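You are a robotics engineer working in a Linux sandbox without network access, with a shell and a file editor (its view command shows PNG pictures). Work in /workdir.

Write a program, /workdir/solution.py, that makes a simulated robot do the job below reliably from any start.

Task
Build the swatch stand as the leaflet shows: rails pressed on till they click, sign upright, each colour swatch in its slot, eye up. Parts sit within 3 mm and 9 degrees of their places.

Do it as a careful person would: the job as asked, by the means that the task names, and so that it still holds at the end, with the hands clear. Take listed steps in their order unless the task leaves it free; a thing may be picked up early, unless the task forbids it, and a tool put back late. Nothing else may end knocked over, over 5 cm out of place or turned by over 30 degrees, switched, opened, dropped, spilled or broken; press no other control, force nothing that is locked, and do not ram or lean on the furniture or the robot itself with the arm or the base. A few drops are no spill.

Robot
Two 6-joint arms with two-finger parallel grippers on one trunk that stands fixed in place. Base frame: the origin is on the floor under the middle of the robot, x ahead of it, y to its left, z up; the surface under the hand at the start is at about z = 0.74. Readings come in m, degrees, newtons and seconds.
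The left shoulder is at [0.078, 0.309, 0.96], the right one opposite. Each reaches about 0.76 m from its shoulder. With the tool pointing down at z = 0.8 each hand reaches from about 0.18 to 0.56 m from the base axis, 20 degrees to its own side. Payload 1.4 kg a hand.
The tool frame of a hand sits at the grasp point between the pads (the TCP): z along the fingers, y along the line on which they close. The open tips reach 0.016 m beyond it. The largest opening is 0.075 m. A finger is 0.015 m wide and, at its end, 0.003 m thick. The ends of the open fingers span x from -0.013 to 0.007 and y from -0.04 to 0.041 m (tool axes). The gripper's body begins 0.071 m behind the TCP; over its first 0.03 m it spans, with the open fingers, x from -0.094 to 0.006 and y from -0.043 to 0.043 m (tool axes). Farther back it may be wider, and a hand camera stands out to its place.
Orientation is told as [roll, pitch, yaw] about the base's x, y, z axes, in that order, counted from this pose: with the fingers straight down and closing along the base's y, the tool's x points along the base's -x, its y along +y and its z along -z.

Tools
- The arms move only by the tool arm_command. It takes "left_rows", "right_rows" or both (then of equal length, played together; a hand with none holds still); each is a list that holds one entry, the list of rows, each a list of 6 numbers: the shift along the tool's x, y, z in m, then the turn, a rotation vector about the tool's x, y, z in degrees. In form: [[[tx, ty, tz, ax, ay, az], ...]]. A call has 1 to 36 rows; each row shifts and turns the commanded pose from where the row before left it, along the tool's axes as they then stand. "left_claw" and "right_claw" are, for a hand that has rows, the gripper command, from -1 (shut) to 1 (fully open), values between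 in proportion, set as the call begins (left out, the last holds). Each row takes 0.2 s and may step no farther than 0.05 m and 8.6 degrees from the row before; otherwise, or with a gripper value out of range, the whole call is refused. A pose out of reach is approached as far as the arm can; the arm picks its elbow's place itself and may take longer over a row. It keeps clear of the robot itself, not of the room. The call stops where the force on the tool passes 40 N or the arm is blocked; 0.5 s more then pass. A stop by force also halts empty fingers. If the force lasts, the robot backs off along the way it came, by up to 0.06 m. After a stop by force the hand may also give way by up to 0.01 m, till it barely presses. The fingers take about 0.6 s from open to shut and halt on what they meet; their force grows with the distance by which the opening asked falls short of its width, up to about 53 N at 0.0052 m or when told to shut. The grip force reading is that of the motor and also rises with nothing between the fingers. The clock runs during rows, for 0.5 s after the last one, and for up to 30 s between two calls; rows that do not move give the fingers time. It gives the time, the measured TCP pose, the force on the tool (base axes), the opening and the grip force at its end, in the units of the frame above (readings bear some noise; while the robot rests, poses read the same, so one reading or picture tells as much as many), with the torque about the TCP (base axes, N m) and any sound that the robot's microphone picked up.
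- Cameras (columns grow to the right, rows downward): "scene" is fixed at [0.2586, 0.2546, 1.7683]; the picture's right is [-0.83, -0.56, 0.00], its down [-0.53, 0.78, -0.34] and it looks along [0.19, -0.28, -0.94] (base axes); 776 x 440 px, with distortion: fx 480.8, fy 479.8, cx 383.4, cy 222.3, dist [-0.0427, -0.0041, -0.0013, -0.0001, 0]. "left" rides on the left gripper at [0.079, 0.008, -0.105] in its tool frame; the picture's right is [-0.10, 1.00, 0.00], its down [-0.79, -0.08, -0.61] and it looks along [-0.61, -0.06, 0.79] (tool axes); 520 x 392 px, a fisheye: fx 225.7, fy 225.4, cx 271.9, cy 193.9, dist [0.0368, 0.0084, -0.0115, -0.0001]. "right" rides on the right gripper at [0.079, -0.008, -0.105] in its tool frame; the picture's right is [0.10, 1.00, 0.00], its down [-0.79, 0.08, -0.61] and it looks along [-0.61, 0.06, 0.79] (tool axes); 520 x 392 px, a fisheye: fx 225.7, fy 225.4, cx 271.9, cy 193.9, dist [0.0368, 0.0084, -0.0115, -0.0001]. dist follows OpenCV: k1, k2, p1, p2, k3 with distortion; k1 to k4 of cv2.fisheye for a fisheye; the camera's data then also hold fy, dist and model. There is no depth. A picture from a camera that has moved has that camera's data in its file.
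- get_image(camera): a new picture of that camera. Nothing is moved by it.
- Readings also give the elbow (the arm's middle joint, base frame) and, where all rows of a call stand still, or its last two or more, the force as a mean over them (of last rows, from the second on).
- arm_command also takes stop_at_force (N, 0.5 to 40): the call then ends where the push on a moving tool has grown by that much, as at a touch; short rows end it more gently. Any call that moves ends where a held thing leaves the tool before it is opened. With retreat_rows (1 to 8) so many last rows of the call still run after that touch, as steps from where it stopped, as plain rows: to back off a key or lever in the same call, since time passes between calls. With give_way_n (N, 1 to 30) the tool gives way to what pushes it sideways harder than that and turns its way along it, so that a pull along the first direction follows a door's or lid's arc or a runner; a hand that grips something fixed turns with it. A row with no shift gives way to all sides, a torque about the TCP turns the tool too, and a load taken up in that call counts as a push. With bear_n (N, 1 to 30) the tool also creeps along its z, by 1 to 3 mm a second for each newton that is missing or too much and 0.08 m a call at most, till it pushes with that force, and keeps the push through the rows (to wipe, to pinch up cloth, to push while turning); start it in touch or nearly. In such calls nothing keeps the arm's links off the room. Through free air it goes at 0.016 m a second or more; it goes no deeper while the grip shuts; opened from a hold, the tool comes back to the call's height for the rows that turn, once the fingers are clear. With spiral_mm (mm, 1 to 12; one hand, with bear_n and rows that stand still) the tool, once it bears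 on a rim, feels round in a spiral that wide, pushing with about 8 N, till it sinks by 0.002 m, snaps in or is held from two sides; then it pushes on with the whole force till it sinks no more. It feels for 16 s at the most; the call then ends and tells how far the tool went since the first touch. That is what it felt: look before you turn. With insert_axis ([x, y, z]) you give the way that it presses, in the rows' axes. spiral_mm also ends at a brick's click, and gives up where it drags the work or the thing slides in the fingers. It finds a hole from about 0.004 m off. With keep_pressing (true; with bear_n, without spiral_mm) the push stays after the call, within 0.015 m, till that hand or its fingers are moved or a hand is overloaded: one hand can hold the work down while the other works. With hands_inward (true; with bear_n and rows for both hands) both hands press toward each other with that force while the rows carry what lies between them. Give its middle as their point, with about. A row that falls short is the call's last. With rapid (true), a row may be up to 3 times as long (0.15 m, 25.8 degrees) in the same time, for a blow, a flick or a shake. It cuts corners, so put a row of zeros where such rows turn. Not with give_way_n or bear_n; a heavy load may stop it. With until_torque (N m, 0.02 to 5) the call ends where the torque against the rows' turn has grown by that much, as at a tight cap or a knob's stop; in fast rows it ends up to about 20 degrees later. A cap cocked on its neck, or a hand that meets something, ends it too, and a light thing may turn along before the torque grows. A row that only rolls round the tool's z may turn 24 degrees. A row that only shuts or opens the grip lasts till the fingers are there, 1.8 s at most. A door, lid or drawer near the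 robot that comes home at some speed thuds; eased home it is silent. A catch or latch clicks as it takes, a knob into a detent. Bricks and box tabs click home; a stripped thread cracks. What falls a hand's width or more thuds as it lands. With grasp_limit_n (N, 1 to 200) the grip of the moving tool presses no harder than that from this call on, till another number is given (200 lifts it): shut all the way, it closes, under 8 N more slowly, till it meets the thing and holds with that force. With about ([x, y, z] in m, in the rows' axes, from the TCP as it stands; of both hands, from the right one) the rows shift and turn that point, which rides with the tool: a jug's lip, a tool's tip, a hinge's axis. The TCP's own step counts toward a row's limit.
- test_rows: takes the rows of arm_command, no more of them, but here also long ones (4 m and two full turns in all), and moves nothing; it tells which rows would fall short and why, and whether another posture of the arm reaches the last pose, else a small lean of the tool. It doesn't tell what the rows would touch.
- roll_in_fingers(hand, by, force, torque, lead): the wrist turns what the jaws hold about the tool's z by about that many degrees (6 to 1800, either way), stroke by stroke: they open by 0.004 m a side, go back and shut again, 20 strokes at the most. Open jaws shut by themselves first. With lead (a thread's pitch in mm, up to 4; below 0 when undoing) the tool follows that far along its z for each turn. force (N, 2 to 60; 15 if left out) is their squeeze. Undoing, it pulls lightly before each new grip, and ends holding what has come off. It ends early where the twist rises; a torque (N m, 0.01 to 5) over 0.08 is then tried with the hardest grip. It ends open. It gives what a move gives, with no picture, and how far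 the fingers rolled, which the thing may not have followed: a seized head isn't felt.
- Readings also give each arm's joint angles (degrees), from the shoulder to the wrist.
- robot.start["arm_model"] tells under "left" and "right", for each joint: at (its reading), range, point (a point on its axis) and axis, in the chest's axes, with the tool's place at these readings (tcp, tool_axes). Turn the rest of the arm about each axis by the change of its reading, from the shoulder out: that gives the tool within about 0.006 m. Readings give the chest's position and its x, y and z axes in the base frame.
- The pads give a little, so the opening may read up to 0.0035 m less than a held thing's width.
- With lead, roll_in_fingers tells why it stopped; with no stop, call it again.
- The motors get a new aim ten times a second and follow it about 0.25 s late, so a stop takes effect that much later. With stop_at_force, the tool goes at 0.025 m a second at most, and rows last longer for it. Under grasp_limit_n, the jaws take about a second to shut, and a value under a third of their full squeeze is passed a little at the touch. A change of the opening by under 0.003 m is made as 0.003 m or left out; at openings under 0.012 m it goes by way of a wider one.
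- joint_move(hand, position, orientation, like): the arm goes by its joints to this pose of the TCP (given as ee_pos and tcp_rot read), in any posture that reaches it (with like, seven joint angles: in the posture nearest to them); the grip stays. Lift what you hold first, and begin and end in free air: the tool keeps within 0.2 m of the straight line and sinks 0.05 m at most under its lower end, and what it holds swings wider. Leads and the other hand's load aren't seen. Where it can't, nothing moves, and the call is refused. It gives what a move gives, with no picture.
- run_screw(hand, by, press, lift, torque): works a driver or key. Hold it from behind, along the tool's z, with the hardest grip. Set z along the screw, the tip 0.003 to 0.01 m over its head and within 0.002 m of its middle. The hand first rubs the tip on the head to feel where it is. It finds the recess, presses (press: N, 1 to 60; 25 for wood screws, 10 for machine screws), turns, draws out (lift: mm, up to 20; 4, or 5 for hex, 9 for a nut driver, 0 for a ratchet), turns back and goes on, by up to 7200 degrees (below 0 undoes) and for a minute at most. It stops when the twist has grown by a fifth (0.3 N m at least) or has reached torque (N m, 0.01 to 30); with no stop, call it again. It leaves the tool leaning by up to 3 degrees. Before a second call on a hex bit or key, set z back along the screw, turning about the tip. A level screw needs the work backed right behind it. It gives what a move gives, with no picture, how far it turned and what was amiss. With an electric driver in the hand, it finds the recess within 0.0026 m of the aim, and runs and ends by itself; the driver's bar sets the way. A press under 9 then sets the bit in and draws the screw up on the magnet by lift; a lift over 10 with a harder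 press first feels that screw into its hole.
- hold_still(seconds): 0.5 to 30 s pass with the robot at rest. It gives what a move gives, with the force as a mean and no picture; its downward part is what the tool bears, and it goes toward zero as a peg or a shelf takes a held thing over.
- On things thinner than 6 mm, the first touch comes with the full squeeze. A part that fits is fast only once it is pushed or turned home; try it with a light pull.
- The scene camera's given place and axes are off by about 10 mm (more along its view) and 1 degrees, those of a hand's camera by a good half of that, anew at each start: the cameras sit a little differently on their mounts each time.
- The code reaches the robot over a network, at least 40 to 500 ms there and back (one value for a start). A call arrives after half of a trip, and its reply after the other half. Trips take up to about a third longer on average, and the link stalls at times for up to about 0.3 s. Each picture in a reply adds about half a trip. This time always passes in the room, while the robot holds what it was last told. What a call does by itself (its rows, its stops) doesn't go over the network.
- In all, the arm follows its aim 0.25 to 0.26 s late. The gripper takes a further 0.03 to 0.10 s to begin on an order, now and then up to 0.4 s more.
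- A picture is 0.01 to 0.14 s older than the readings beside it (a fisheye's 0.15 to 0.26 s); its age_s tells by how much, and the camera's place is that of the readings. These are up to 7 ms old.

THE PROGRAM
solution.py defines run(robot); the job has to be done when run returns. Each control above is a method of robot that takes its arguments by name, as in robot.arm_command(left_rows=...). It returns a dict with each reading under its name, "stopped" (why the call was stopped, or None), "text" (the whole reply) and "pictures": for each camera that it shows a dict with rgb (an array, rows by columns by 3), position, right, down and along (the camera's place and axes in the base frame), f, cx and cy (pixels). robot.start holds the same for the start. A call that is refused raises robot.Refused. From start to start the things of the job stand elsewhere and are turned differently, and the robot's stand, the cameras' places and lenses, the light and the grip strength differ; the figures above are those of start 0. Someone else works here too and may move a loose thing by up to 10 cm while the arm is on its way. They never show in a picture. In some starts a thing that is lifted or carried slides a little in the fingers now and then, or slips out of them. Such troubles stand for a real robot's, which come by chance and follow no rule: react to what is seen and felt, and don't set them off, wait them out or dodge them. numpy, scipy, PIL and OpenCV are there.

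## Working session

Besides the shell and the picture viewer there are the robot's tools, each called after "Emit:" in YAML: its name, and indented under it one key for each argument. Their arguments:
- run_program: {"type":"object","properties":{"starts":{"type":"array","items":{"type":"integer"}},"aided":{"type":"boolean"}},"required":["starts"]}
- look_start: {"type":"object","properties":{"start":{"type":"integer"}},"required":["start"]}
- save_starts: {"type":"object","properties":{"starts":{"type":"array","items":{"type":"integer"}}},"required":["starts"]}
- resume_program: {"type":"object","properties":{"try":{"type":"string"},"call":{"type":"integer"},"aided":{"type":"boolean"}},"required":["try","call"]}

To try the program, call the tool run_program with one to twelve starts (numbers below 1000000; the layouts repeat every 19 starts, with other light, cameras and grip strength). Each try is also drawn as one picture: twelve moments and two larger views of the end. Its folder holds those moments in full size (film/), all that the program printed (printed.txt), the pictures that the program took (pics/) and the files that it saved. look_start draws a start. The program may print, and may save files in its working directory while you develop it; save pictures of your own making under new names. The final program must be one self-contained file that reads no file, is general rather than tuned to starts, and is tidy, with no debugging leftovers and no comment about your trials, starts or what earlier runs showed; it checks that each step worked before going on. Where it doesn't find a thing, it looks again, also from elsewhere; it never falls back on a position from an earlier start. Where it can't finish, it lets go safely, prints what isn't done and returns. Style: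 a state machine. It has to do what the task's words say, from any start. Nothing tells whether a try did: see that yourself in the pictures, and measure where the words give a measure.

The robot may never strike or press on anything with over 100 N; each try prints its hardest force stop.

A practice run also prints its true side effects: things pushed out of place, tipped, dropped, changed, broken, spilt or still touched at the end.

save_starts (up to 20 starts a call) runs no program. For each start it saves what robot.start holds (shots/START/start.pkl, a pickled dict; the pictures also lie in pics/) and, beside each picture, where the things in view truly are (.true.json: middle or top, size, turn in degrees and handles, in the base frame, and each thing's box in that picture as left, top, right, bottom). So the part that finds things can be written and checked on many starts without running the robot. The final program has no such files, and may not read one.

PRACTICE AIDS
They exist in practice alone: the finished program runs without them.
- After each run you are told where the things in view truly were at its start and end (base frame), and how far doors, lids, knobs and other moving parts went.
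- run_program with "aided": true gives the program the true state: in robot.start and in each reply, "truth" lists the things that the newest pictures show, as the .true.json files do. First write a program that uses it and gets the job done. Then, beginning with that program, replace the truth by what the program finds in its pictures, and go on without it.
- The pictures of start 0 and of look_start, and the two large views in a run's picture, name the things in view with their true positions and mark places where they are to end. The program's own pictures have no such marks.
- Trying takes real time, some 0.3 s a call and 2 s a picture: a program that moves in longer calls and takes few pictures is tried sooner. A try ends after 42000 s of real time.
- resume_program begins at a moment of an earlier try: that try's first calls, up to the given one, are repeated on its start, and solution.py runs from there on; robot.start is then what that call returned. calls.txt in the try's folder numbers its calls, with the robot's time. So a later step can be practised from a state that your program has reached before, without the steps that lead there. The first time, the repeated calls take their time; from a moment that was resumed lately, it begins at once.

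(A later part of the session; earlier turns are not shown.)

```bash
cd /workdir; cat src/b_rig.py
```

```text
from a_base import *

# ---------------------------------------------------------------- moving and looking

TIPS = np.array([3.0, 0.0, 14.0])
STILL = [0.0] * 6
DRAG = 0.15
PUSHED = spread((1.5, 1.5, 0), (0, 0, 0.6))


class Trouble(Exception):
    """A step did not come out as it should; a thing may be lost and have to be found anew."""

    def __init__(self, message, lost=None):
        super().__init__(message)
        self.lost = lost


def between(A, B, step, turn):
    """Poses on the straight way from A to B, the last one being B."""
    shift, angle = distance(A, B)
    count = int(max(1, np.ceil(shift / step), np.ceil(angle / turn)))
    return [nudged(A, difference(A, B) * k / count) for k in range(1, count + 1)]


def row_between(A, B):
    step = inv(A) @ B
    return [*map(float, step[:3, 3] / 1000), *map(float, Rotation.from_matrix(step[:3, :3]).as_rotvec(degrees=True))]


def tips_at(position, yaw=0, lean=0, tilt=0):
    """The tool pose that puts the middle of the fingertips at a place."""
    return tool_pose(position, yaw, lean, tilt) @ pose(-TIPS)


def looking_at(target, yaw, lean=25, reach=200):
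    """The tool pose whose camera sees a place well clear of the fingers."""
    return tool_pose(target, yaw, lean) @ pose((0.31 * reach - 79, 0, 105 - 0.95 * reach))


def watching(target, side):
    """The tool pose whose camera sees a place from one side, out of the other hand's way."""
    return tool_pose(target + (-80, 205 * side, 85), -25 * side, 25) @ pose((-79, 0, 105))


@cache
def gripper_points(opening):
    """Points on the fingers, the gripper's body and its camera, in the tool's axes."""
    points = []
    for z in np.r_[15, 12:-61:-4]:
        rear, front = np.interp(-z, (-15, 24, 60), (-1.5, -38, -72)), np.interp(-z, (-15, -12), (3, 7.4))
        thick = np.interp(-z, (-15, 14, 52, 60), (2.5, 7.6, 23.4, 26))
        points += [(x, side * (opening / 2 + y), z) for x in np.linspace(rear, front, int((front - rear) / 4) + 2)
                   for y in (0, thick) for side in (-1, 1)]
    points += product(np.linspace(-94, 7, 9), np.linspace(-45, 45, 9), (-66,))
    points += product(np.linspace(55, 100, 4), (-25, 0, 25), (-85,))
    return np.array(points)


def clearance(points, bodies):
    """Least distance from the points to the table and to the boxes of the bodies (below 0: inside)."""
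    least = points[:, 2].min() - TABLE_Z
    for body in bodies:
        local = apply(inv(body.T), points)
        near = (np.maximum(body.low.min(0)[:3] - local, local - body.high.max(0)[:3]) < 25).all(1)
        if near.any():
            out = body.outside(points[near])
            least = min(least, (np.linalg.norm(np.maximum(out, 0), axis=2) + np.minimum(out.max(2), 0)).min())
    return least


class Rig:
    """The robot's two arms and cameras, and the things that have been found so far."""

    def __init__(self, robot):
        self.robot, self.belief, self.scene, self.unseen = robot, Belief(), [], []
        self.arms = [Arm(name, self.belief, robot.start) for name in ("left", "right")]
        self.ground = Frame(self.belief)
        self.reply, self.clicks = robot.start, 0

    def note(self, *words):
        pass

    def other(self, arm):
        return self.arms[1 - self.arms.index(arm)]

    def play(self, arm, commands, opening=None, rest=3, **options):
        """Runs an arm through commanded poses. Returns whether it got to the last one."""
        if opening is not None:
            options[arm.name + "_claw"] = float(np.clip(opening / 37.5 - 1, -1, 1))
        poses = [arm.command]
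        for T in commands:
            poses += between(poses[-1], T, 48, 8.4)
        poses += [poses[-1]] * rest
        for first in range(0, len(poses) - 1, 36):
            some = poses[first:first + 37]
            rows = [STILL if A is B else row_between(A, B) for A, B in zip(some, some[1:])]
            self.reply = self.robot.arm_command(**{arm.name + "_rows": [rows]}, **options)
            arrived = self.take_reply(arm, some)
            if not arrived:
                break
        if arm.held and opening is None and arm.opening < arm.grip_width / 2:
            part, arm.held = arm.held, None
            part.put(None, part.T, np.zeros(6))
            raise Trouble(f"the {part.name} slipped out of the fingers", part)
        return arrived

    def take_reply(self, arm, poses):
        """Notes the readings, any click, and the pose that the arm is now commanded to."""
        for each in self.arms:
            each.read(self.reply)
        self.clicks += bool(re.search("heard:.*(snap|click)", self.reply["text"]))
        short = re.search(r"out of reach.*?row (\d+).*?short by ([\d.]+) m and ([\d.]+)", self.reply["text"])
        if self.reply["stopped"]:
            arm.command, arm.heading = arm.reading, np.zeros(6)
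        elif short:
            A, B = poses[int(short[1]) - 1], poses[int(short[1])]
            shift, angle = distance(A, B)
            missing = (1000 * float(short[2]) + 5 * float(short[3])) / (shift + 5 * angle + 1e-6)
            arm.command = nudged(A, difference(A, B) * max(0, 1 - missing))
        else:
            arm.command = poses[-1]
        return not (self.reply["stopped"] or short)

    def move(self, arm, *targets, pace=30, free=True, load=0, **options):
        """Takes the true tool through the targets on straight lines, leading each joint by its friction.
        With a load (N), the held part bears down and is dragged along."""
        poses, commands, start = [arm.T], [], arm.joints
        for T in targets:
            poses += between(poses[-1], T, pace, pace / 5)
        joints = start
        for before, T in zip(poses, poses[1:]):
            goal = arm.aim(T)
            arm.heading = np.where(np.abs(goal - joints) > 0.04, np.sign(goal - joints), arm.heading)
            lead = arm.heading * (arm.friction + BACKLASH) + arm.slack
            if load:
                lead += arm.wind_up(load * (DRAG * unit((T - before)[:3, 3] + 1e-9) - UP), arm.held.T[:3, 3])
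            commands.append(arm.commanded(goal + lead))
            start, joints = joints, goal
        arrived = self.play(arm, commands, **options)
        if arrived and free and not load:
            arm.learn_lag(arm.joints - start)
        return arrived

    def push(self, arm, forces):
        """Presses the fingertips straight down with each force (N) in turn."""
        commands = [arm.commanded(arm.joints + arm.wind_up(-force * UP, apply(arm.T, TIPS))) for force in forces]
        self.play(arm, [shifted(T, (max(0, 2 - frame_room(T)), 0, 0)) for T in commands])
        arm.heading = np.zeros(6)

    def outline(self, arm, opening):
        """Points on a gripper and on what it holds, in the tool's axes."""
        load = [apply(arm.held.mean, arm.held.points[::6])] if arm.held else []
        return np.vstack([gripper_points(round(opening)), *load])

    def obstacles(self, arm):
        return [body for body in self.scene + self.unseen if body is not arm.held]

    def travel(self, arm, goal, opening=None):
        """Goes to a pose by the joints, as far over and in front of the things on the table as needed."""
        points, things, plans = self.outline(arm, max(opening or 0, arm.opening)), self.obstacles(arm), []
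        start = arm.T
        enough = min(20, *(clearance(apply(T, points), things) - 2 for T in (start, goal)))
        for rise, back in sorted(product((0, 30, 60, 100), (0, 50, 100, 160)), key=sum):
            top = max(start[2, 3], goal[2, 3]) + rise
            stops = [shifted(T, (-np.clip(T[0, 3] - 380, 0, back), 0, top - T[2, 3])) for T in (start, goal)] if rise + back else []
            if any(arm.room(T) < 1 for T in stops):
                continue
            joints = [arm.inverse(T)[0] for T in (start, *stops, goal)]
            way = [arm.chain(q)[0] for a, b in zip(joints, joints[1:])
                   for q in np.linspace(a, b, int(np.abs(b - a).max() / 4) + 2)[1:]][:-1] + [goal]
            plans.append((min(min(clearance(apply(T, points), things), 20 + frame_room(T)) for T in way), way))
            if plans[-1][0] >= enough:
                break
        if not self.move(arm, *max(plans, key=lambda plan: plan[0])[1], pace=45, opening=opening):
            raise Trouble("the arm was stopped on its way")

    def within_reach(self, arm, T):
        """The pose, drawn back toward the shoulder as far as the arm's reach asks."""
        for _ in range(40):
            if arm.inverse(T)[1] >= 2 and arm.inverse(arm.chain(arm.aim(T))[0])[1] >= 2:
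                break
            T = shifted(T, 4 * unit((arm.base - T[:3, 3]) * (1, 1, 0)))
        return T

    def settle(self, arm, T, within=1.0, tries=3):
        """Repeats a move until the readings are at its goal."""
        for _ in range(tries):
            shift, angle = distance(arm.T, T)
            if shift < within and angle < within / 2:
                return
            self.move(arm, T)

    def grip(self, arm, opening, **options):
        self.play(arm, [], opening, rest=1, **options)

    def look(self, arm):
        """A picture taken once the arm has come to rest."""
        for _ in range(3):
            picture = self.robot.get_image(camera=arm.name)["pictures"][arm.name]
            if distance(camera_pose(picture), arm.reading @ arm.mount)[0] < 2.5:
                break
            self.play(arm, [])
        view, other = View(arm, picture, self.scene), self.other(arm)
        if np.linalg.norm((other.T - arm.T)[:3, 3]) < 300:
            points = gripper_points(round(other.opening))
            _, y, z = points.T
            for piece in (z < -55, (z > -61) & (y <= 0), (z > -61) & (y >= 0)):
                view.hide(apply(other.T, points[piece]))
        view.take_tints([body for body in self.scene if body.kind == "swatch"], self.scene)
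        return view

    def see(self, view, *bodies, need=0.4):
        """Fits bodies to a view. Returns the agreement, or 0 if it is less than needed."""
        score = fit(view, bodies, lambda: Marks.on_bodies(view, bodies, self.scene), need)
        return score * (score >= need)

    def follow(self, view, bodies, sigmas, pivot=None):
        """Like see, but while the fit is poor allows for ever wider motions of the first body."""
        start, before, best, result = self.belief.save(), bodies[0].mean, 0.0, None
        for sigma in sigmas:
            bodies[0].loosen(sigma, pivot)
            score = self.see(view, *bodies)
            shift, angle = distance(before, bodies[0].mean)
            if score > max(best + 0.06, 0.35 + (shift + angle) / 80):
                best, result = score, self.belief.save()
            self.belief.restore(start)
            if best > 0.72:
                break
        self.belief.restore(result or start)
        return best

    def turn_over(self, view, part, margin):
        """Fits a part to a view as it is and turned over about its middle, which leaves its outline much the same.
        Keeps the way that explains more edges, and returns whether that is the turned one."""
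        start, results, middle = self.belief.save(), [], part.height / 2 * UP
        for turn, doubt in ((np.eye(3), 0), (rx(180), margin)):
            part.mean = part.mean @ pose(middle, turn) @ pose(-middle)
            part.loosen(spread(1, 1))
            if self.see(view, part, need=0.5):
                marks = Marks.on_bodies(view, [part], self.scene)
                results.append((np.sum(marks.agreement(marks.pixels) - 0.3) - doubt, bool(doubt), self.belief.save()))
            self.belief.restore(start)
        self.note("turn", [r[:2] for r in results])
        _, turned, result = max(results, key=lambda result: result[0], default=(0, False, start))
        self.belief.restore(result)
        return turned

    def keep_track(self, view, bodies):
        """Fits something that stands free, with what sits in it, to a view. Raises Trouble if it stands elsewhere."""
        body, start = bodies[0], self.belief.save()
        before, score = body.T, self.follow(view, bodies, [0 * PUSHED, PUSHED])
        if score < 0.62:
            result = self.belief.save()
            self.belief.restore(start)
            poses = [pose(before[:3, 3], rz(turn) @ before[:3, :3]) for turn in range(-24, 25, 4)]
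            if not hunt([view], body, self.scene, poses, grid(110, 110, 5, 5), max(score + 0.1, 0.55)):
                self.belief.restore(result)
                if not score:
                    raise Trouble(f"the {body.name} is not where it was", body)
            elif np.any(np.greater(distance(before, body.T), (15, 6))):
                raise Trouble(f"the {body.name} has moved")
```

```bash
cd /workdir; sed -n 1,380p src/c_job.py
```

```text
from b_rig import *

# ---------------------------------------------------------------- the job

LEAN = 20
WORK_PLACE, WORK_YAW = np.array([345, -5, TABLE_Z]), 180
FALLEN = spread((5, 5, 5), (4, 3, 3))
IN_SLOT = spread((0.5, 0.3, 0.2), (2.5, 0.5, 1))
IN_TRAY = IN_SLOT[[1, 0, 2, 4, 3, 5]]
IN_JAWS = spread((1.0, 0.15, 1.0), (0.5, 1.0, 0.5))
SLID = spread((0.5, 0.05, 0.5), (0.1, 0.5, 0.1))
CLICKED = spread(0.3, (0.5, 0.1, 0.1))
LET_GO = spread((0.6, 0.4, 3), (3, 1, 1))
HAND_OVER_X, HAND_OVER_Z = 420, 900
FEELING_SPOTS = ((0, 0), (0, 2), (0, -2), (2.5, -1), (2.5, 1.5), (-2.5, 1), (-2.5, -1.5), (0, -4), (0, 4))
COLOUR_NAMES = [name for row in ROWS.values() for name in row]
PATIENCE = 8


def resting_poses(rail, centre, yaws):
    """A rail standing and lying on either side, for each yaw."""
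    rests = [np.eye(4)] + [pose((0, side * rail.height / 2, 11), rx(90 * side)) for side in (-1, 1)]
    return [[pose(centre, rz(yaw)) @ rest for yaw in yaws] for rest in rests]


def standing(part):
    return part.T[2, 2] > 0.7


def rest_frame(part, up=UP):
    """A frame (in the part's axes) under the middle of the face that is down, and the part's width and height there."""
    size, local = (part.high[0] - part.low[0])[:3], up @ part.T[:3, :3]
    k = np.argmax(np.abs(local) * (part.kind == "swatch", 1, 1))
    z = np.sign(local[k]) * np.eye(3)[k]
    x = np.eye(3)[2 if part.kind == "swatch" and k < 2 else 0]
    y = np.cross(z, x)
    return pose(part.height / 2 * UP - size[k] / 2 * z, np.array([x, y, z]).T), size @ np.abs(y), size[k]


def side_room(points, bodies):
    """Least level distance from the points to anything that rises above them."""
    least = 25.0
    for body in bodies:
        out = body.outside(points)
        gaps = np.linalg.norm(np.maximum(out[..., :2], 0), axis=2) + np.minimum(out[..., :2].max(2), 0)
        least = min(least, np.where(out[..., 2] < 0, gaps, least).min())
    return least


class Grasp:
    """A tool pose T in a part's axes, with the way back from it and the width that the jaws will meet."""

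    def __init__(self, arm, part, T, back, width, poor):
        self.arm, self.part, self.T, self.back, self.width, self.poor = arm, part, T, back, width, poor
        self.opening = self.cost = None

    def before(self, step):
        return self.part.T @ shifted(self.T, self.back * step)


class Job(Rig):
    """The state machine: each state is a method that returns the next one, or raises Trouble."""

    def __init__(self, robot):
        super().__init__(robot)
        self.plinth, self.sign = make_plinth(self.belief), make_sign(self.belief)
        self.trays = {arm: make_tray(self.belief) for arm in self.arms}
        self.rails = {name: make_rail(self.belief, name) for name in ("low", "middle", "high")}
        self.swatches = [make_swatch(self.belief) for _ in COLOUR_NAMES]
        self.views, self.todo, self.done, self.lost = {}, [], [], []
        self.arm, self.troubles, self.slides, self.placing, self.homes = None, 0, 0, False, {}

    # ------------------------------------------------------------ finding things

    def park(self, arm):
        place = tool_pose((330, 340 * arm.side, 930 + 60 * (arm.held is self.sign)), 0, 10)
        if distance(arm.T, place)[0] > 25:
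            self.travel(arm, place)

    def middle(self):
        return np.mean([tray.T[1, 3] for tray in self.trays.values()])

    def calibrate(self):
        """Finds how each camera sits on its hand from pictures of the fingers."""
        for arm in self.arms:
            self.move(arm, tool_pose((310, 330 * arm.side, 900), 0, 0), opening=75)
            for opening in (75, 30):
                self.grip(arm, opening)
                view = self.look(arm)
                fit(view, [arm], lambda: Marks.on_fingers(view), 0.4)
        return self.find_trays

    def find_trays(self):
        for arm, tray in self.trays.items():
            if tray not in self.scene:
                self.find_tray(arm, tray)
        leaflet = make_leaflet(self.belief)
        leaflet.mean = pose(np.mean([tray.T[:3, 3] for tray in self.trays.values()], 0))
        self.unseen.append(leaflet)
        return self.find_parts

    def find_tray(self, arm, tray):
        """Finds a tray and the colours of its swatches, and keeps three pictures of it."""
        for x, y, yaw in ((430, 300, 0), (400, 240, 15), (400, 370, -15), (470, 300, 0)):
            self.move(arm, tool_pose((x, y * arm.side, 970), yaw * arm.side, 15), opening=75)
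            view = self.look(arm)
            poses = [pose((545, 305 * arm.side, TABLE_Z), rz(turn)) for turn in range(-15, 16, 3)]
            if hunt([view], tray, [], poses, grid(140, 180, 5, 5), 0.85, bonus=swatch_contrast):
                break
        else:
            raise Trouble(f"the {arm.name} tray is not to be seen")
        swatches = [swatch for swatch in self.swatches if not swatch.parent][:len(TRAY_PLACES)]
        for swatch, place in zip(swatches, TRAY_PLACES):
            swatch.put(tray, pose((*place, TRAY_FLOOR), rz(-90)), IN_TRAY)
        self.scene += [tray, *swatches]
        self.views[tray] = [view]
        self.name_swatches()
        self.see(view, tray, *swatches)
        view.camera = Pin(tray, view.camera.T)
        for side in (1, -1):
            self.move(arm, self.within_reach(arm, tool_pose(apply(tray.T, (-45, 10 * side, 150)), 70 * side, 10)))
            view = self.look(arm)
            if self.see(view, tray, *swatches):
                view.camera = Pin(tray, view.camera.T)
                self.views[tray].append(view)
        self.name_swatches()
        self.move(arm, tool_pose((330, 340 * arm.side, 930), 0, 10))

    def name_swatches(self):
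        found = [swatch for swatch in self.swatches if swatch.parent]
        colours = [swatch_colour(self.views[swatch.parent], swatch) for swatch in found]
        for swatch, name in zip(found, name_colours(colours, COLOUR_NAMES)):
            swatch.name, swatch.colour[:] = name + " swatch", COLOURS[name]
        self.note([s.name[:5] for s in found], np.array(colours[-6:]).round().tolist())

    def find_parts(self):
        """Finds the sign and the rails in the pictures of the trays."""
        def stand_sign(tray):
            self.sign.put(tray, pose((SIGN_STRIP_X, 0, TRAY_FLOOR), rz(-90)), IN_TRAY)
            return sum(Marks.on_bodies(view, [self.sign], self.scene + [self.sign]).score() for view in self.views[tray])

        self.note("sign", [stand_sign(t) for t in self.trays.values()])
        tray = max(self.trays.values(), key=stand_sign)
        stand_sign(tray)
        tray.box((SIGN_STRIP_X - 7, -95, TRAY_FLOOR), (SIGN_STRIP_X + 7, 95, STRIP_TOP), "tray")
        self.scene.append(self.sign)
        for rail in self.rails.values():
            rail.mean = pose((500, self.middle(), TABLE_Z))
            start, results = self.belief.save(), []
            for tray, views in self.views.items():
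                for poses in resting_poses(rail, apply(tray.T, (55, 0, TRAY_FLOOR)), yaw_of(tray.T) + np.arange(-114, -65, 6)):
                    score = hunt(views, rail, self.scene, poses, grid(65, 36, 4, 6, tray.T[:3, :3]), 0.5,
                                 tries=3, bonus=apart_from(self.scene, rail))
                    results.append((score, views, self.belief.save()))
                    self.belief.restore(start)
            score, views, found = max(results, key=lambda result: result[0])
            self.belief.restore(found)
            (self.scene if score else self.lost).append(rail)
            for view in views * bool(score):
                view.hide(apply(rail.T, rail.points))
        self.views = {}
        return self.read_leaflet

    def read_leaflet(self):
        """Gives each part its seat and puts the parts in the leaflet's order."""
        for row, rail in self.rails.items():
            rail.holder, rail.seat = self.plinth, pose((0, RAIL_Y[row], RAIL_Z))
        named = {swatch.name: swatch for swatch in self.swatches}
        self.todo = list(self.rails.values())
        for row, names in ROWS.items():
            for name, x in zip(names, SLOT_X):
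                swatch = named[name + " swatch"]
                swatch.holder, swatch.seat = self.rails[row], pose((x, 0, RAIL_HEIGHT[row] - SLOT_DEPTH))
                self.todo.append(swatch)
        self.sign.holder, self.sign.seat = self.plinth, pose((0, RIDGE_Y, RIDGE_TOP - RIDGE_DEPTH))
        self.todo.append(self.sign)
        return self.find_plinth

    def find_plinth(self):
        self.plinth.mean = pose((470, self.middle(), TABLE_Z))
        for arm in self.arms:
            self.move(arm, tool_pose((460, self.middle() + 70 * arm.side, 950), -25 * arm.side, 25))
            view = self.look(arm)
            self.see(view, *family(self.trays[arm], self.scene))
            poses = [self.plinth.T @ pose(rotation=rz(yaw)) for yaw in range(0, 360, 6)]
            if self.plinth in self.scene:
                self.keep_track(view, [self.plinth])
            elif hunt([view], self.plinth, self.scene, poses, grid(170, 130, 8, 8), 0.55, blur=3):
                self.scene.append(self.plinth)
            self.park(arm)
        if self.plinth not in self.scene:
            self.lost.insert(0, self.plinth)
        return self.search

    def look_around(self, place, thing):
        """Pictures of a place from up to three sides, each tied to the things that are known there."""
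        views, known = [], [body for body in self.scene if body not in family(thing, self.scene)]
        for arm in sorted((arm for arm in self.arms if not arm.held), key=lambda arm: np.linalg.norm(arm.base - place)):
            bearing = np.degrees(np.arctan2(*(place - arm.base)[1::-1])) + 7 * self.troubles - 15
            for turn in (0, 60, -60):
                T = self.within_reach(arm, looking_at(place, bearing + turn, 20, 290))
                if len(views) < 3 and arm.room(T) > 0 and clearance(apply(T, gripper_points(75)), self.obstacles(arm)) > 12:
                    self.park(self.other(arm))
                    self.travel(arm, T, 75)
                    views.append(self.look(arm))
                    for holder in (body for body in (*self.trays.values(), self.plinth) if body in known):
                        self.see(views[-1], *family(holder, known))
                    views[-1].camera = Pin(self.ground, views[-1].camera.T)
        return views

    def search(self):
        """Finds whatever is lost: first around where it was, then all over the table."""
        while self.lost:
            thing = self.lost[0]
            last = np.r_[thing.T[:2, 3], TABLE_Z]
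            others = [np.array([x, self.middle() + y, TABLE_Z]) for x in (330, 540) for y in (-300, 0, 300)]
            for place in [last] + sorted(others, key=lambda place: np.linalg.norm(place - last)):
                if self.locate(thing, place, self.look_around(place, thing)):
                    break
            else:
                raise Trouble(f"the {thing.name} is not to be seen")
            self.scene += [thing] * (thing not in self.scene)
            self.lost.remove(thing)
        return self.draw_plinth

    def locate(self, thing, place, views):
        """Looks for a thing in pictures of a place. Returns whether it was found."""
        guesses, sigma, need = [thing.T], FALLEN, 0.5
        if thing.kind == "rail":
            poses = sum(resting_poses(thing, place + 4 * UP, range(0, 180, 6)), [])
        elif thing.kind in ("plinth", "tray"):
            turns = range(0, 360, 6) if thing is self.plinth else range(-24, 25, 4)
            poses, sigma = [pose(place, rz(yaw_of(thing.T) + turn)) for turn in turns], ON_LEVEL
        else:
            poses = []
        if thing.holder:
            guesses.append(thing.holder.T @ thing.seat)
        for view in views:
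            guesses += distinct(scan(view, family(thing, self.scene), poses, grid(140, 140, 7, 7), 3), 8)
        score = choose(views, thing, self.scene, guesses, sigma, need) if views else 0
        self.note("located", thing.name, score, thing.T[:3, 3], yaw_of(thing.T), thing.T[:3, 2])
        return score > 0

    def observe(self, arm, part):
        """Takes a picture, fits the things near the hand and then the part. Returns how well that fits."""
        view = self.look(arm)
        needed = self.plinth if part.parent in self.arms and part is self.arm.held and self.placing else part.parent
        for holder in (*self.trays.values(), self.plinth):
            bodies = [body for body in family(holder, self.scene) if body is not part]
            if needed in bodies:
                self.keep_track(view, bodies)
            elif holder is not part and np.linalg.norm((holder.T - arm.T)[:2, 3]) < 200:
                self.see(view, *bodies, need=0.55)
        if part.parent in self.arms:
            edge_on = part.parent is arm and part.kind != "rail"
            return self.follow(view, [part], [k * SLID for k in ((0,) if edge_on else (1, 5, 14))], TIPS)
        if part.parent:
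            return self.see(view, *family(part, self.scene))
        self.keep_track(view, family(part, self.scene))

    # ------------------------------------------------------------ setting the plinth

    def work_room(self, T):
        """The least margin with which both hands reach the seats of a plinth that stands at T."""
        places = [(x, RAIL_Y[row], RAIL_Z + RAIL_HEIGHT[row] + 90) for row in ("low", "high") for x in SLOT_X[::3]]
        places += [(8, RAIL_Y[row], RAIL_Z + 4) for row in self.rails if self.rails[row] in self.todo]
        return min(arm.room(T @ tips_at(place, 180, LEAN)) for place in places for arm in self.arms)

    def work_pose(self):
        """Where the plinth is best worked on: between the trays, its front to the left."""
        rim = np.array([(x, y, 6) for x in np.linspace(-210, 105, 22) for y in np.linspace(-92, 92, 13)])
        things = [body for body in self.scene if not body.parent and body is not self.plinth]
        poses = [pose(WORK_PLACE + step, rz(WORK_YAW)) for step in sorted(grid(20, 100, 10, 10), key=np.linalg.norm)]
        return max(poses, key=lambda T: min(self.work_room(T), 20) + 5 * min(side_room(apply(T, rim), things), 10))

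    def plinth_way(self, goal):
        start = self.plinth.T
        if abs(wrap(WORK_YAW - yaw_of(start))) < 15 and start[0, 3] < goal[0, 3] + 30:
            return between(start, goal, 10, 3)
        open_place = pose((WORK_PLACE[0] + 20, self.middle(), TABLE_Z), start[:3, :3])
        turned = pose(open_place[:3, 3], goal[:3, :3])
        return between(start, open_place, 10, 5) + between(open_place, turned, 10, 5) + between(turned, goal, 10, 5)

    def plan_slide(self, body, way):
        """A hold on one of its bars that takes a body far along its way, and how far."""
        plans, free = [], [arm for arm in self.arms if not arm.held]
        for arm, (bar, width), x, yaw, lean, tilt in product(free, body.bars, (0, -35, 35, -70, 70, -88, 88), (0, 180), (LEAN, 5, 35), range(-24, 25, 8)):
            grasp = Grasp(arm, body, bar @ tips_at((x, 0, 0.2 * abs(tilt)), yaw, lean, tilt), UP, width, False)
            room = min(arm.room(grasp.before(0)), arm.room(grasp.before(30)))
            if room > 5:
                steps = next((k for k, T in enumerate(way) if arm.room(T @ grasp.T) < 8 or tilt and T[0, 3] < WORK_PLACE[0] + 90), len(way))
                worth = min(steps, 25) + 0.3 * steps + 5 * (steps == len(way)) - abs(tilt) - abs(x) / 20 - abs(lean - LEAN) / 10 + min(room, 20) / 10
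                plans.append((worth, steps, grasp))
        for _, steps, grasp in sorted(plans, key=lambda plan: -plan[0]):
            grasp.opening = grasp.width + 22
            points = gripper_points(grasp.opening)
            if steps and min(clearance(apply(grasp.before(step), points), self.obstacles(grasp.arm)) for step in (0, 25)) > 0:
                return grasp, steps
        raise Trouble(f"there is no way to slide the {body.name}", body)

    def slide(self, body, way):
        """Slides the plinth or a tray over the table, as far along a way as one hold allows."""
        grasp, steps = self.plan_slide(body, way)
        self.note("plan", body.name, grasp.arm.name, steps, len(way), grasp.T[:3, 3], grasp.T[:3, 2], way[-1][:2, 3])
        arm, across = grasp.arm, unit(grasp.T[:3, 1] * (1, 1, 0))
        self.park(self.other(arm))
        self.close_in(grasp, 85)
        self.shut(grasp)
        held = inv(body.T) @ arm.T
        held = shifted(held, across * (across @ (grasp.T - held)[:3, 3]))
        self.move(arm, *[shifted(T @ held, UP) for T in way[:steps]], pace=15, free=False)
        at = arm.T @ inv(held)
        body.put(None, pose((*at[:2, 3], TABLE_Z), rz(yaw_of(at))), ON_LEVEL)
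        self.grip(arm, grasp.opening)
        self.move(arm, self.within_reach(arm, shifted(arm.T, 60 * UP)))
        self.observe(arm, body)

    def draw_plinth(self):
        """Slides and turns the plinth until both hands can work on it."""
        goal, turn = self.work_pose(), abs(wrap(WORK_YAW - yaw_of(self.plinth.T)))
        self.note("room", self.work_room(goal), self.work_room(self.plinth.T), turn)
        if turn < 8 and self.work_room(self.plinth.T) > min(self.work_room(goal) - 8, 15) - 2 * self.slides:
            return self.next_part
        self.count_slide()
        self.slide(self.plinth, self.plinth_way(goal))
        for arm in self.arms:
            self.park(arm)
        return self.draw_plinth

    def count_slide(self):
        self.slides += 1
        if self.slides > 16:
            raise Trouble("sliding does not bring things within reach")

    def draw_tray(self):
        """Slides a tray nearer, until the next part can be drawn straight up out of its slot."""
        part = self.todo[0]
        tray, start = part.parent, part.parent.mean
        rim = np.array([(x, y, 6) for x in np.linspace(-127, 127, 13) for y in (-135, 135)])
        for length, bearing in product(range(10, 200, 10), (0, -15, 15, -30, 30)):
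            step = -rz(bearing)[:, 0]
            tray.mean = shifted(start, length * step)
            if side_room(apply(tray.T, rim), [self.plinth]) > 0 and self.plan_grasp(part, 1.5 + length / 50):
                break
        else:
            tray.mean = start
            raise Trouble("there is no way to take the " + part.name, part)
        tray.mean = start
        self.homes.setdefault(tray, start)
        self.count_slide()
        self.slide(tray, between(start, shifted(start, (length + 10) * step), 10, 3))
        return self.pick

    def return_trays(self):
        """Slides the trays that were drawn nearer back to where they stood."""
        for tray, home in self.homes.items():
            if distance(tray.T, home)[0] > 20:
                self.count_slide()
                self.slide(tray, between(tray.T, home, 10, 3))
                return self.return_trays
        return self.inspect

    # ------------------------------------------------------------ taking parts

    def next_part(self):
        if not self.todo:
            return self.return_trays
        part, self.placing = self.todo[0], False
        if part.parent not in self.arms:
            if part.kind != "rail" and self.at_seat(part):
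                part.put(part.holder, part.seat, LET_GO)
                return self.check
            return self.pick if standing(part) else self.read_part
        self.arm = part.parent
        if part.mean[2, 2] < -0.7:
            return self.carry
        return self.hand_over if self.rights(self.arm, part, inv(part.mean)) else self.set_down

    def read_part(self):
        """Looks at a part that lies to see which way its slots or its eye point."""
```

```bash
cd /workdir; sed -n 381,721p src/c_job.py
```

```text
        part = self.todo[0]
        middle, things = apply(part.T, part.height / 2 * UP), self.scene + self.unseen
        for turn, reach, side, arm in product((0, 25, -25, 50, -50), (190, 230), (90, -90), self.arms):
            T = looking_at(middle, yaw_of(part.T) + side + turn, 25, reach)
            if arm.room(T) > 5 and clearance(apply(T, gripper_points(75)), things) > 10:
                self.park(self.other(arm))
                self.travel(arm, T, 75)
                self.observe(arm, part)
                self.turn_over(self.look(arm), part, 0.1)
                break
        return self.pick

    def grasps(self, part):
        """Ways to take a part from above, cheapest first: cost, place, bite, yaw, lean and tilt."""
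        deepest = min(max(rest_frame(part)[2] - 3, 4), dict(rail=22, swatch=14, sign=16)[part.kind])
        if part.kind == "rail":
            spots = (0, 30, 60) if standing(part) else (55, 70, 85)
            places = {side * x: (x - spots[0]) / 10 for x in spots for side in (-1, 1)}
        else:
            places = {0: 0} if standing(part) else {-12: 0, -18: 1, -5: 2}
        tilts = (-3, 0, 3) if part.parent else range(-33, 34, 3)
        return sorted((places[x] + abs(tilt) / 2 + abs(lean - LEAN) / 8 + 12 * (deepest / bite - 1), x, bite, yaw, lean, tilt)
                      for x, bite, yaw, lean, tilt in product(places, np.linspace(deepest, 3, 6), (0, 180), (LEAN, 5, -10), tilts))

    @staticmethod
    def rights(arm, part, T):
        """Whether handing a part over from a grasp leaves it more upright in the other hand."""
        if part.kind == "rail":
            return T[0, 3] * T[0, 0] < 0 and T[2, 1] * arm.side < 0.5
        return T[2, 0] > 0.7 and T[2, 3] < part.height / 2

    def serves(self, grasp):
        """Whether a grasp suits what comes after it."""
        arm, part, T = grasp.arm, grasp.part, grasp.T
        if not standing(part):
            return self.rights(arm, part, T)
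        if grasp.poor:
            return part.kind == "rail"
        if part is not self.sign and T[0, 0] < 0:
            T = pose(rotation=rz(180)) @ T
        return T[0, 0] > 0 and arm.room(part.holder.T @ part.seat @ self.upright(T)) > 0

    @staticmethod
    def upright(T):
        """A grasp as it is once the jaws have set the part's faces along their own."""
        return tips_at(apply(T, TIPS), 180, -np.degrees(np.arcsin(T[2, 0])))

    def plan_grasp(self, part, least=np.inf):
        """The cheapest grasp of a part that is within reach and clear of its neighbours, if there is one."""
        rest, width, height = rest_frame(part)
        best, things = None, self.scene + self.unseen
        for (cost, x, bite, yaw, lean, tilt), arm in product(self.grasps(part), self.arms):
            if cost >= least:
                break
            grasp = Grasp(arm, part, rest @ tips_at((x, 0, height - bite - width / 2 * abs(rx(tilt)[2, 1])), yaw, lean, tilt),
                          rest[:3, :3] @ rz(yaw) @ rx(tilt) @ UP, width, bite < min(7, height - 1) or abs(x) > 30 and standing(part))
            way = [grasp.before(step) for step in (0, 10, 25)]
            if min(arm.room(way[0]), arm.room(way[2])) < 3 or not self.serves(grasp):
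                continue
            for opening in np.minimum(width + np.array([16, 10, 24]), 75):
                gap = min(clearance(apply(T, gripper_points(opening)), things) for T in way)
                total = cost + 4 * max(0, 2.5 - gap) ** 2 + 0.2 * max(0, 6 - gap) + max(0, 3 - arm.room(way[0]) / 10)
                if gap > 0 and total < least:
                    best, least, grasp.opening, grasp.cost = grasp, total, opening, total
                    self.info = (x, bite, yaw, lean, tilt, gap)
        return best

    def close_in(self, grasp, far=60):
        """Brings the open jaws around a part, guided by pictures."""
        arm, part = grasp.arm, grasp.part
        self.travel(arm, self.within_reach(arm, grasp.before(far)), grasp.opening)
        for step, within in ((25, 2.5), (0, 1.5), (None, None)):
            self.observe(arm, part)
            if step == 0:
                self.settle(arm, grasp.before(25), 2.5, 1)
            if step is not None:
                self.move(arm, grasp.before(step), pace=10 + step)
        self.settle(arm, grasp.before(0), 1.5, 2)

    def shut(self, grasp):
        self.grip(grasp.arm, 0)
        if not grasp.width - 3 < grasp.arm.opening < grasp.width + 6:
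            self.grip(grasp.arm, grasp.opening)
            raise Trouble(f"the {grasp.part.name} is not between the fingers", grasp.part)

    def take(self, grasp):
        """Shuts the jaws, which sets the part's faces along their own."""
        arm, part = grasp.arm, grasp.part
        self.shut(grasp)
        T = inv(arm.T) @ part.T
        face = T[:3, np.abs(T[1, :3]).argmax()]
        turn = Rotation.align_vectors([(0, 1, 0)], [face * np.sign(face[1])])[0].as_matrix()
        T = shifted(pose(rotation=turn) @ shifted(T, -TIPS), TIPS)
        T[1, 3] -= apply(T, (0, 0, part.height / 2))[1]
        part.put(arm, T, IN_JAWS)
        arm.held, arm.grip_width = part, grasp.width

    def let_go(self, arm, holder, sigma):
        part, arm.held = arm.held, None
        part.put(holder, inv(holder.T) @ part.T if holder else part.T, sigma)
        self.grip(arm, min(arm.grip_width + 14, 75))

    def pick(self):
        part = self.todo[0]
        in_tray = part.parent in self.trays.values()
        grasp = self.plan_grasp(part, 8 if in_tray else np.inf)
        if not grasp and in_tray:
            return self.draw_tray
        if not grasp:
            raise Trouble("there is no way to take the " + part.name, part)
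        self.note("grasp", part.name, grasp.cost, grasp.arm.name, grasp.opening, np.round(self.info, 1))
        arm = self.arm = grasp.arm
        self.park(self.other(arm))
        self.close_in(grasp)
        self.take(grasp)
        if part.kind == "rail" and self.at_seat(part):
            return self.press
        if grasp.poor:
            return self.pull_free
        start = arm.T
        self.move(arm, self.within_reach(arm, shifted(start, 18 * UP)), pace=6, free=False, rest=0)
        self.move(arm, self.within_reach(arm, shifted(start, 65 * UP)), rest=1)
        return self.next_part

    def pull_free(self):
        """Slides a rail that is hemmed in to where the fingers have room beside it."""
        arm, part = self.arm, self.arm.held
        held, start, things = part.mean, part.T, self.obstacles(arm)
        foot = apply(start @ rest_frame(part)[0], [(x, y * rest_frame(part)[1], 5) for x in np.linspace(-99, 99, 23) for y in (-0.5, 0.5)])
        least, shift, part.parent = np.inf, np.zeros(3), None
        for step in sorted(grid(20, 30, 20, 10, rz(yaw_of(start))), key=np.linalg.norm)[1:]:
            if arm.room(shifted(arm.T, step)) > 2 and min(side_room(foot + step * share, things) for share in (0.5, 1)) > 2:
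                part.mean = shifted(start, step)
                grasp = self.plan_grasp(part, least - 1)
                if grasp:
                    least, shift = grasp.cost, step
        part.parent, part.mean = arm, held
        self.note("pull", shift, least)
        self.move(arm, shifted(arm.T, shift), pace=6, free=False)
        self.let_go(arm, None, ON_LEVEL)
        self.move(arm, self.within_reach(arm, shifted(arm.T, 50 * UP)))
        self.observe(arm, part)
        return self.pick

    def hand_over(self):
        """Turns a part that lay on its side halfway up and lets the other hand take it from its own side."""
        giver, taker, part = self.arm, self.other(self.arm), self.arm.held
        stage = pose((HAND_OVER_X, 0, HAND_OVER_Z), rx(45 * giver.side))
        rest, width, height = rest_frame(part, -giver.side * giver.T[:3, 1] if part.kind == "rail" else part.T[:3, 2])
        place = min((stage @ pose(rotation=rz(yaw)) @ inv(rest) for yaw in (0, 180)), key=lambda T: (T @ inv(part.mean))[2, 2])
        spot = (-8, 0, max(height - 20, 3)) if part.kind == "rail" else (0, 0, height - 14)
        grasp = Grasp(taker, part, inv(place) @ stage @ tips_at(spot, 0, LEAN), rest[:3, 2], width, False)
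        grasp.opening = width + 20
        self.travel(giver, place @ inv(part.mean))
        self.observe(giver, part)
        if part.kind == "rail":
            self.travel(taker, self.within_reach(taker, grasp.before(70)), grasp.opening)
            if self.turn_over(self.look(taker), part, 12):
                raise Trouble(f"the {part.name} is the other way up")
        self.close_in(grasp, 70)
        self.take(grasp)
        giver.held = None
        self.grip(giver, min(giver.grip_width + 24, 75))
        self.move(giver, giver.T @ pose((0, 0, -40)), giver.T @ pose((0, 0, -90)), pace=15)
        self.park(giver)
        self.observe(taker, part)
        return self.next_part

    def put_on_table(self, arm):
        """Sets what a hand holds down on a free place."""
        part = arm.held
        rest = rest_frame(part, -arm.T[:3, 2])[0]
        points, things = self.outline(arm, 60), self.obstacles(arm)
        poses = [pose((x, y * arm.side, TABLE_Z), rz(yaw)) @ inv(rest) @ inv(part.mean)
                 for x, y, yaw in product((310, 270), (290, 350, 230, 410), (90, -90, 0, 180))]
        T = max(poses, key=lambda T: min(arm.room(T), clearance(apply(shifted(T, 25 * UP), points), things),
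                                         side_room(apply(T @ part.mean, part.points), things), 15))
        self.park(self.other(arm))
        self.travel(arm, shifted(T, 50 * UP))
        self.move(arm, shifted(T, -2 * UP), pace=6, free=False)
        part.mean = inv(arm.T) @ T @ part.mean
        self.let_go(arm, None, ON_LEVEL)
        self.move(arm, shifted(arm.T, 60 * UP))
        return part

    def set_down(self):
        """Lays down a part that has to be taken another way."""
        self.observe(self.arm, self.put_on_table(self.arm))
        return self.next_part

    # ------------------------------------------------------------ placing parts

    def over_seat(self, part, height):
        """The tool pose that holds a part this far above its seat."""
        return part.holder.T @ shifted(part.seat, height * UP) @ inv(part.mean)

    def offset(self, part):
        """Shift (mm) and turn (degrees) of a part from its seat, in its holder's axes."""
        T = inv(part.holder.T) @ part.T
        step = difference(part.seat, T @ pose(rotation=rz(180 * (T[0, 0] < 0 and part is not self.sign))))
        return np.r_[step[:3], np.degrees(step[3:])]

    def at_seat(self, part):
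        return np.all(np.abs(self.offset(part)) < ((3, 3, 7, 8, 4, 3) if part.kind == "rail" else (2.5, 2.5, 4, 8.5, 5, 5)))

    def carry(self):
        """Brings a part over its seat, while the other hand watches how it sits in the fingers."""
        arm, part, self.placing = self.arm, self.arm.held, True
        if part is not self.sign and self.over_seat(part, 0)[0, 0] > 0:
            part.mean = part.mean @ pose(rotation=rz(180))
        watcher = self.other(arm)
        self.travel(arm, self.within_reach(arm, self.over_seat(part, part.depth + 55)))
        self.travel(watcher, watching(apply(part.T, (0, 0, 20)), watcher.side), 0)
        seen = self.observe(watcher, part)
        self.observe(arm, part)
        self.move(arm, self.over_seat(part, part.depth + 15))
        seen += self.observe(watcher, part)
        self.observe(arm, part)
        if not seen and self.troubles < 2:
            raise Trouble(f"the {part.name} is not to be seen in the fingers")
        return self.insert

    def insert(self):
        arm, part = self.arm, self.arm.held
        self.move(arm, self.over_seat(part, part.depth + 4))
        self.observe(arm, part)
        self.note("off", self.offset(part))
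        self.settle(arm, self.over_seat(part, part.depth + 4), 1.2, 2)
        if distance(arm.T, self.over_seat(part, part.depth + 4))[0] > 6:
            raise Trouble(f"the {part.name} cannot be brought over its seat")
        self.move(arm, self.over_seat(part, 0), pace=3, free=False)
        self.note("in", self.offset(part))
        return self.feel

    def feel(self):
        """Circles and twists a part that stands on the rim, at one spot after the other, till it sinks in."""
        arm, part = self.arm, self.arm.held
        rim, spots = self.offset(part)[2], list(FEELING_SPOTS)
        while (here := self.offset(part))[2] > part.depth - 5.5:
            if not spots:
                raise Trouble(f"the {part.name} does not go in")
            spot = spots.pop(0)
            middle = np.r_[here[:2] if here[2] < min(rim - 0.8, part.depth - 2) else spot, min(here[2], part.depth)]
            way = [pose(middle + 2 * rz(angle)[:, 1], rz(2 * np.sin(np.radians(1.5 * angle)))) for angle in range(0, 481, 30)]
            self.move(arm, *[part.holder.T @ part.seat @ T @ inv(part.mean) for T in (*way, pose(middle))], load=4.5)
            self.note("felt", spot, self.offset(part))
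        return self.press if part.kind == "rail" else self.release

    def press(self):
        for force in (29, 37):
            if not self.clicks:
                self.push(self.arm, [*np.linspace(5, force, 7), force, force, force / 2, 2])
        if not self.clicks:
            raise Trouble(f"the {self.arm.held.name} does not click")
        return self.release

    def release(self):
        arm, part = self.arm, self.arm.held
        self.plinth.loosen(PUSHED)
        self.move(arm, shifted(arm.T, -self.offset(part)[2] * UP), free=False)
        self.note("let go", self.offset(part))
        self.let_go(arm, part.holder, IN_SLOT)
        part.put(part.holder, part.seat, CLICKED if part.kind == "rail" else LET_GO)
        self.move(arm, shifted(arm.T, 45 * UP), pace=15)
        return self.check

    def in_place(self, part):
        """Looks at a part from the stand's front."""
        left = self.arms[0]
        T = watching(apply(part.T, (0, 0, part.height - 5)), left.side)
        if distance(left.T, T)[0] > 25:
            self.travel(left, T, 0)
        seen = self.observe(left, part)
        self.note("left", seen, self.offset(part))
        return seen and self.at_seat(part)

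    def check(self):
        """A rail has shown by its click that it is home; anything else has to be seen in its place."""
        part = self.todo[0]
        if part.kind == "rail":
            self.plinth.bars.append((shifted(part.seat, max(part.height - 16, 4) * UP), part.width))
        elif not self.in_place(part):
            raise Trouble(f"the {part.name} is not in its place", part)
        self.done.append(self.todo.pop(0))
        self.troubles = self.clicks = 0
        return self.next_part

    # ------------------------------------------------------------ ending and recovering

    def inspect(self):
        """Looks at every loose part of the finished stand once more."""
        self.park(self.arms[1])
        for part in sorted((part for part in self.done if part.kind != "rail"), key=lambda part: part.seat[0, 3]):
            part.put(part.holder, part.seat, LET_GO)
            if not self.in_place(part):
                self.done.remove(part)
                self.todo.append(part)
                raise Trouble(f"the {part.name} has left its place", part)
        return self.finish

    def finish(self):
        for arm in self.arms:
            self.park(arm)

    def give_up(self):
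        for arm in self.arms:
            if arm.held:
                self.put_on_table(arm)
        return self.finish

    def back_off(self):
        """Gets both hands clear; what they hold stays in them. After repeated trouble the arms are trusted less."""
        for arm in sorted(self.arms, key=lambda arm: bool(arm.held)):
            if self.troubles > 1:
                self.belief.fade(arm.block[:12], 0.9, np.r_[OFFSET_SIGMA, SAG_SIGMA])
            if arm.held:
                self.move(arm, self.within_reach(arm, shifted(arm.T, 50 * UP)), pace=15)
            elif clearance(apply(arm.T, gripper_points(round(arm.opening))), self.scene) < 20:
                self.move(arm, self.within_reach(arm, shifted(arm.T, -50 * arm.T[:3, 2])), pace=15)
            self.park(arm)
        if self.troubles > PATIENCE:
            return self.give_up
        return self.search if self.todo or self.done else self.find_trays

    def step(self, state):
        return state()

    def run(self, state=None):
        state = state or self.calibrate
        while state:
            try:
                state = self.step(state)
            except (Trouble, self.robot.Refused) as trouble:
                self.note("TROUBLE", trouble)
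                self.troubles += 1
                lost = getattr(trouble, "lost", None)
                if lost and lost.parent not in self.arms and lost not in self.lost:
                    self.lost.append(lost)
                state = self.back_off if self.troubles <= PATIENCE + 3 else None
        if self.todo or not self.done:
            print("Not done:", ", ".join(part.name for part in self.todo) or "everything")
```

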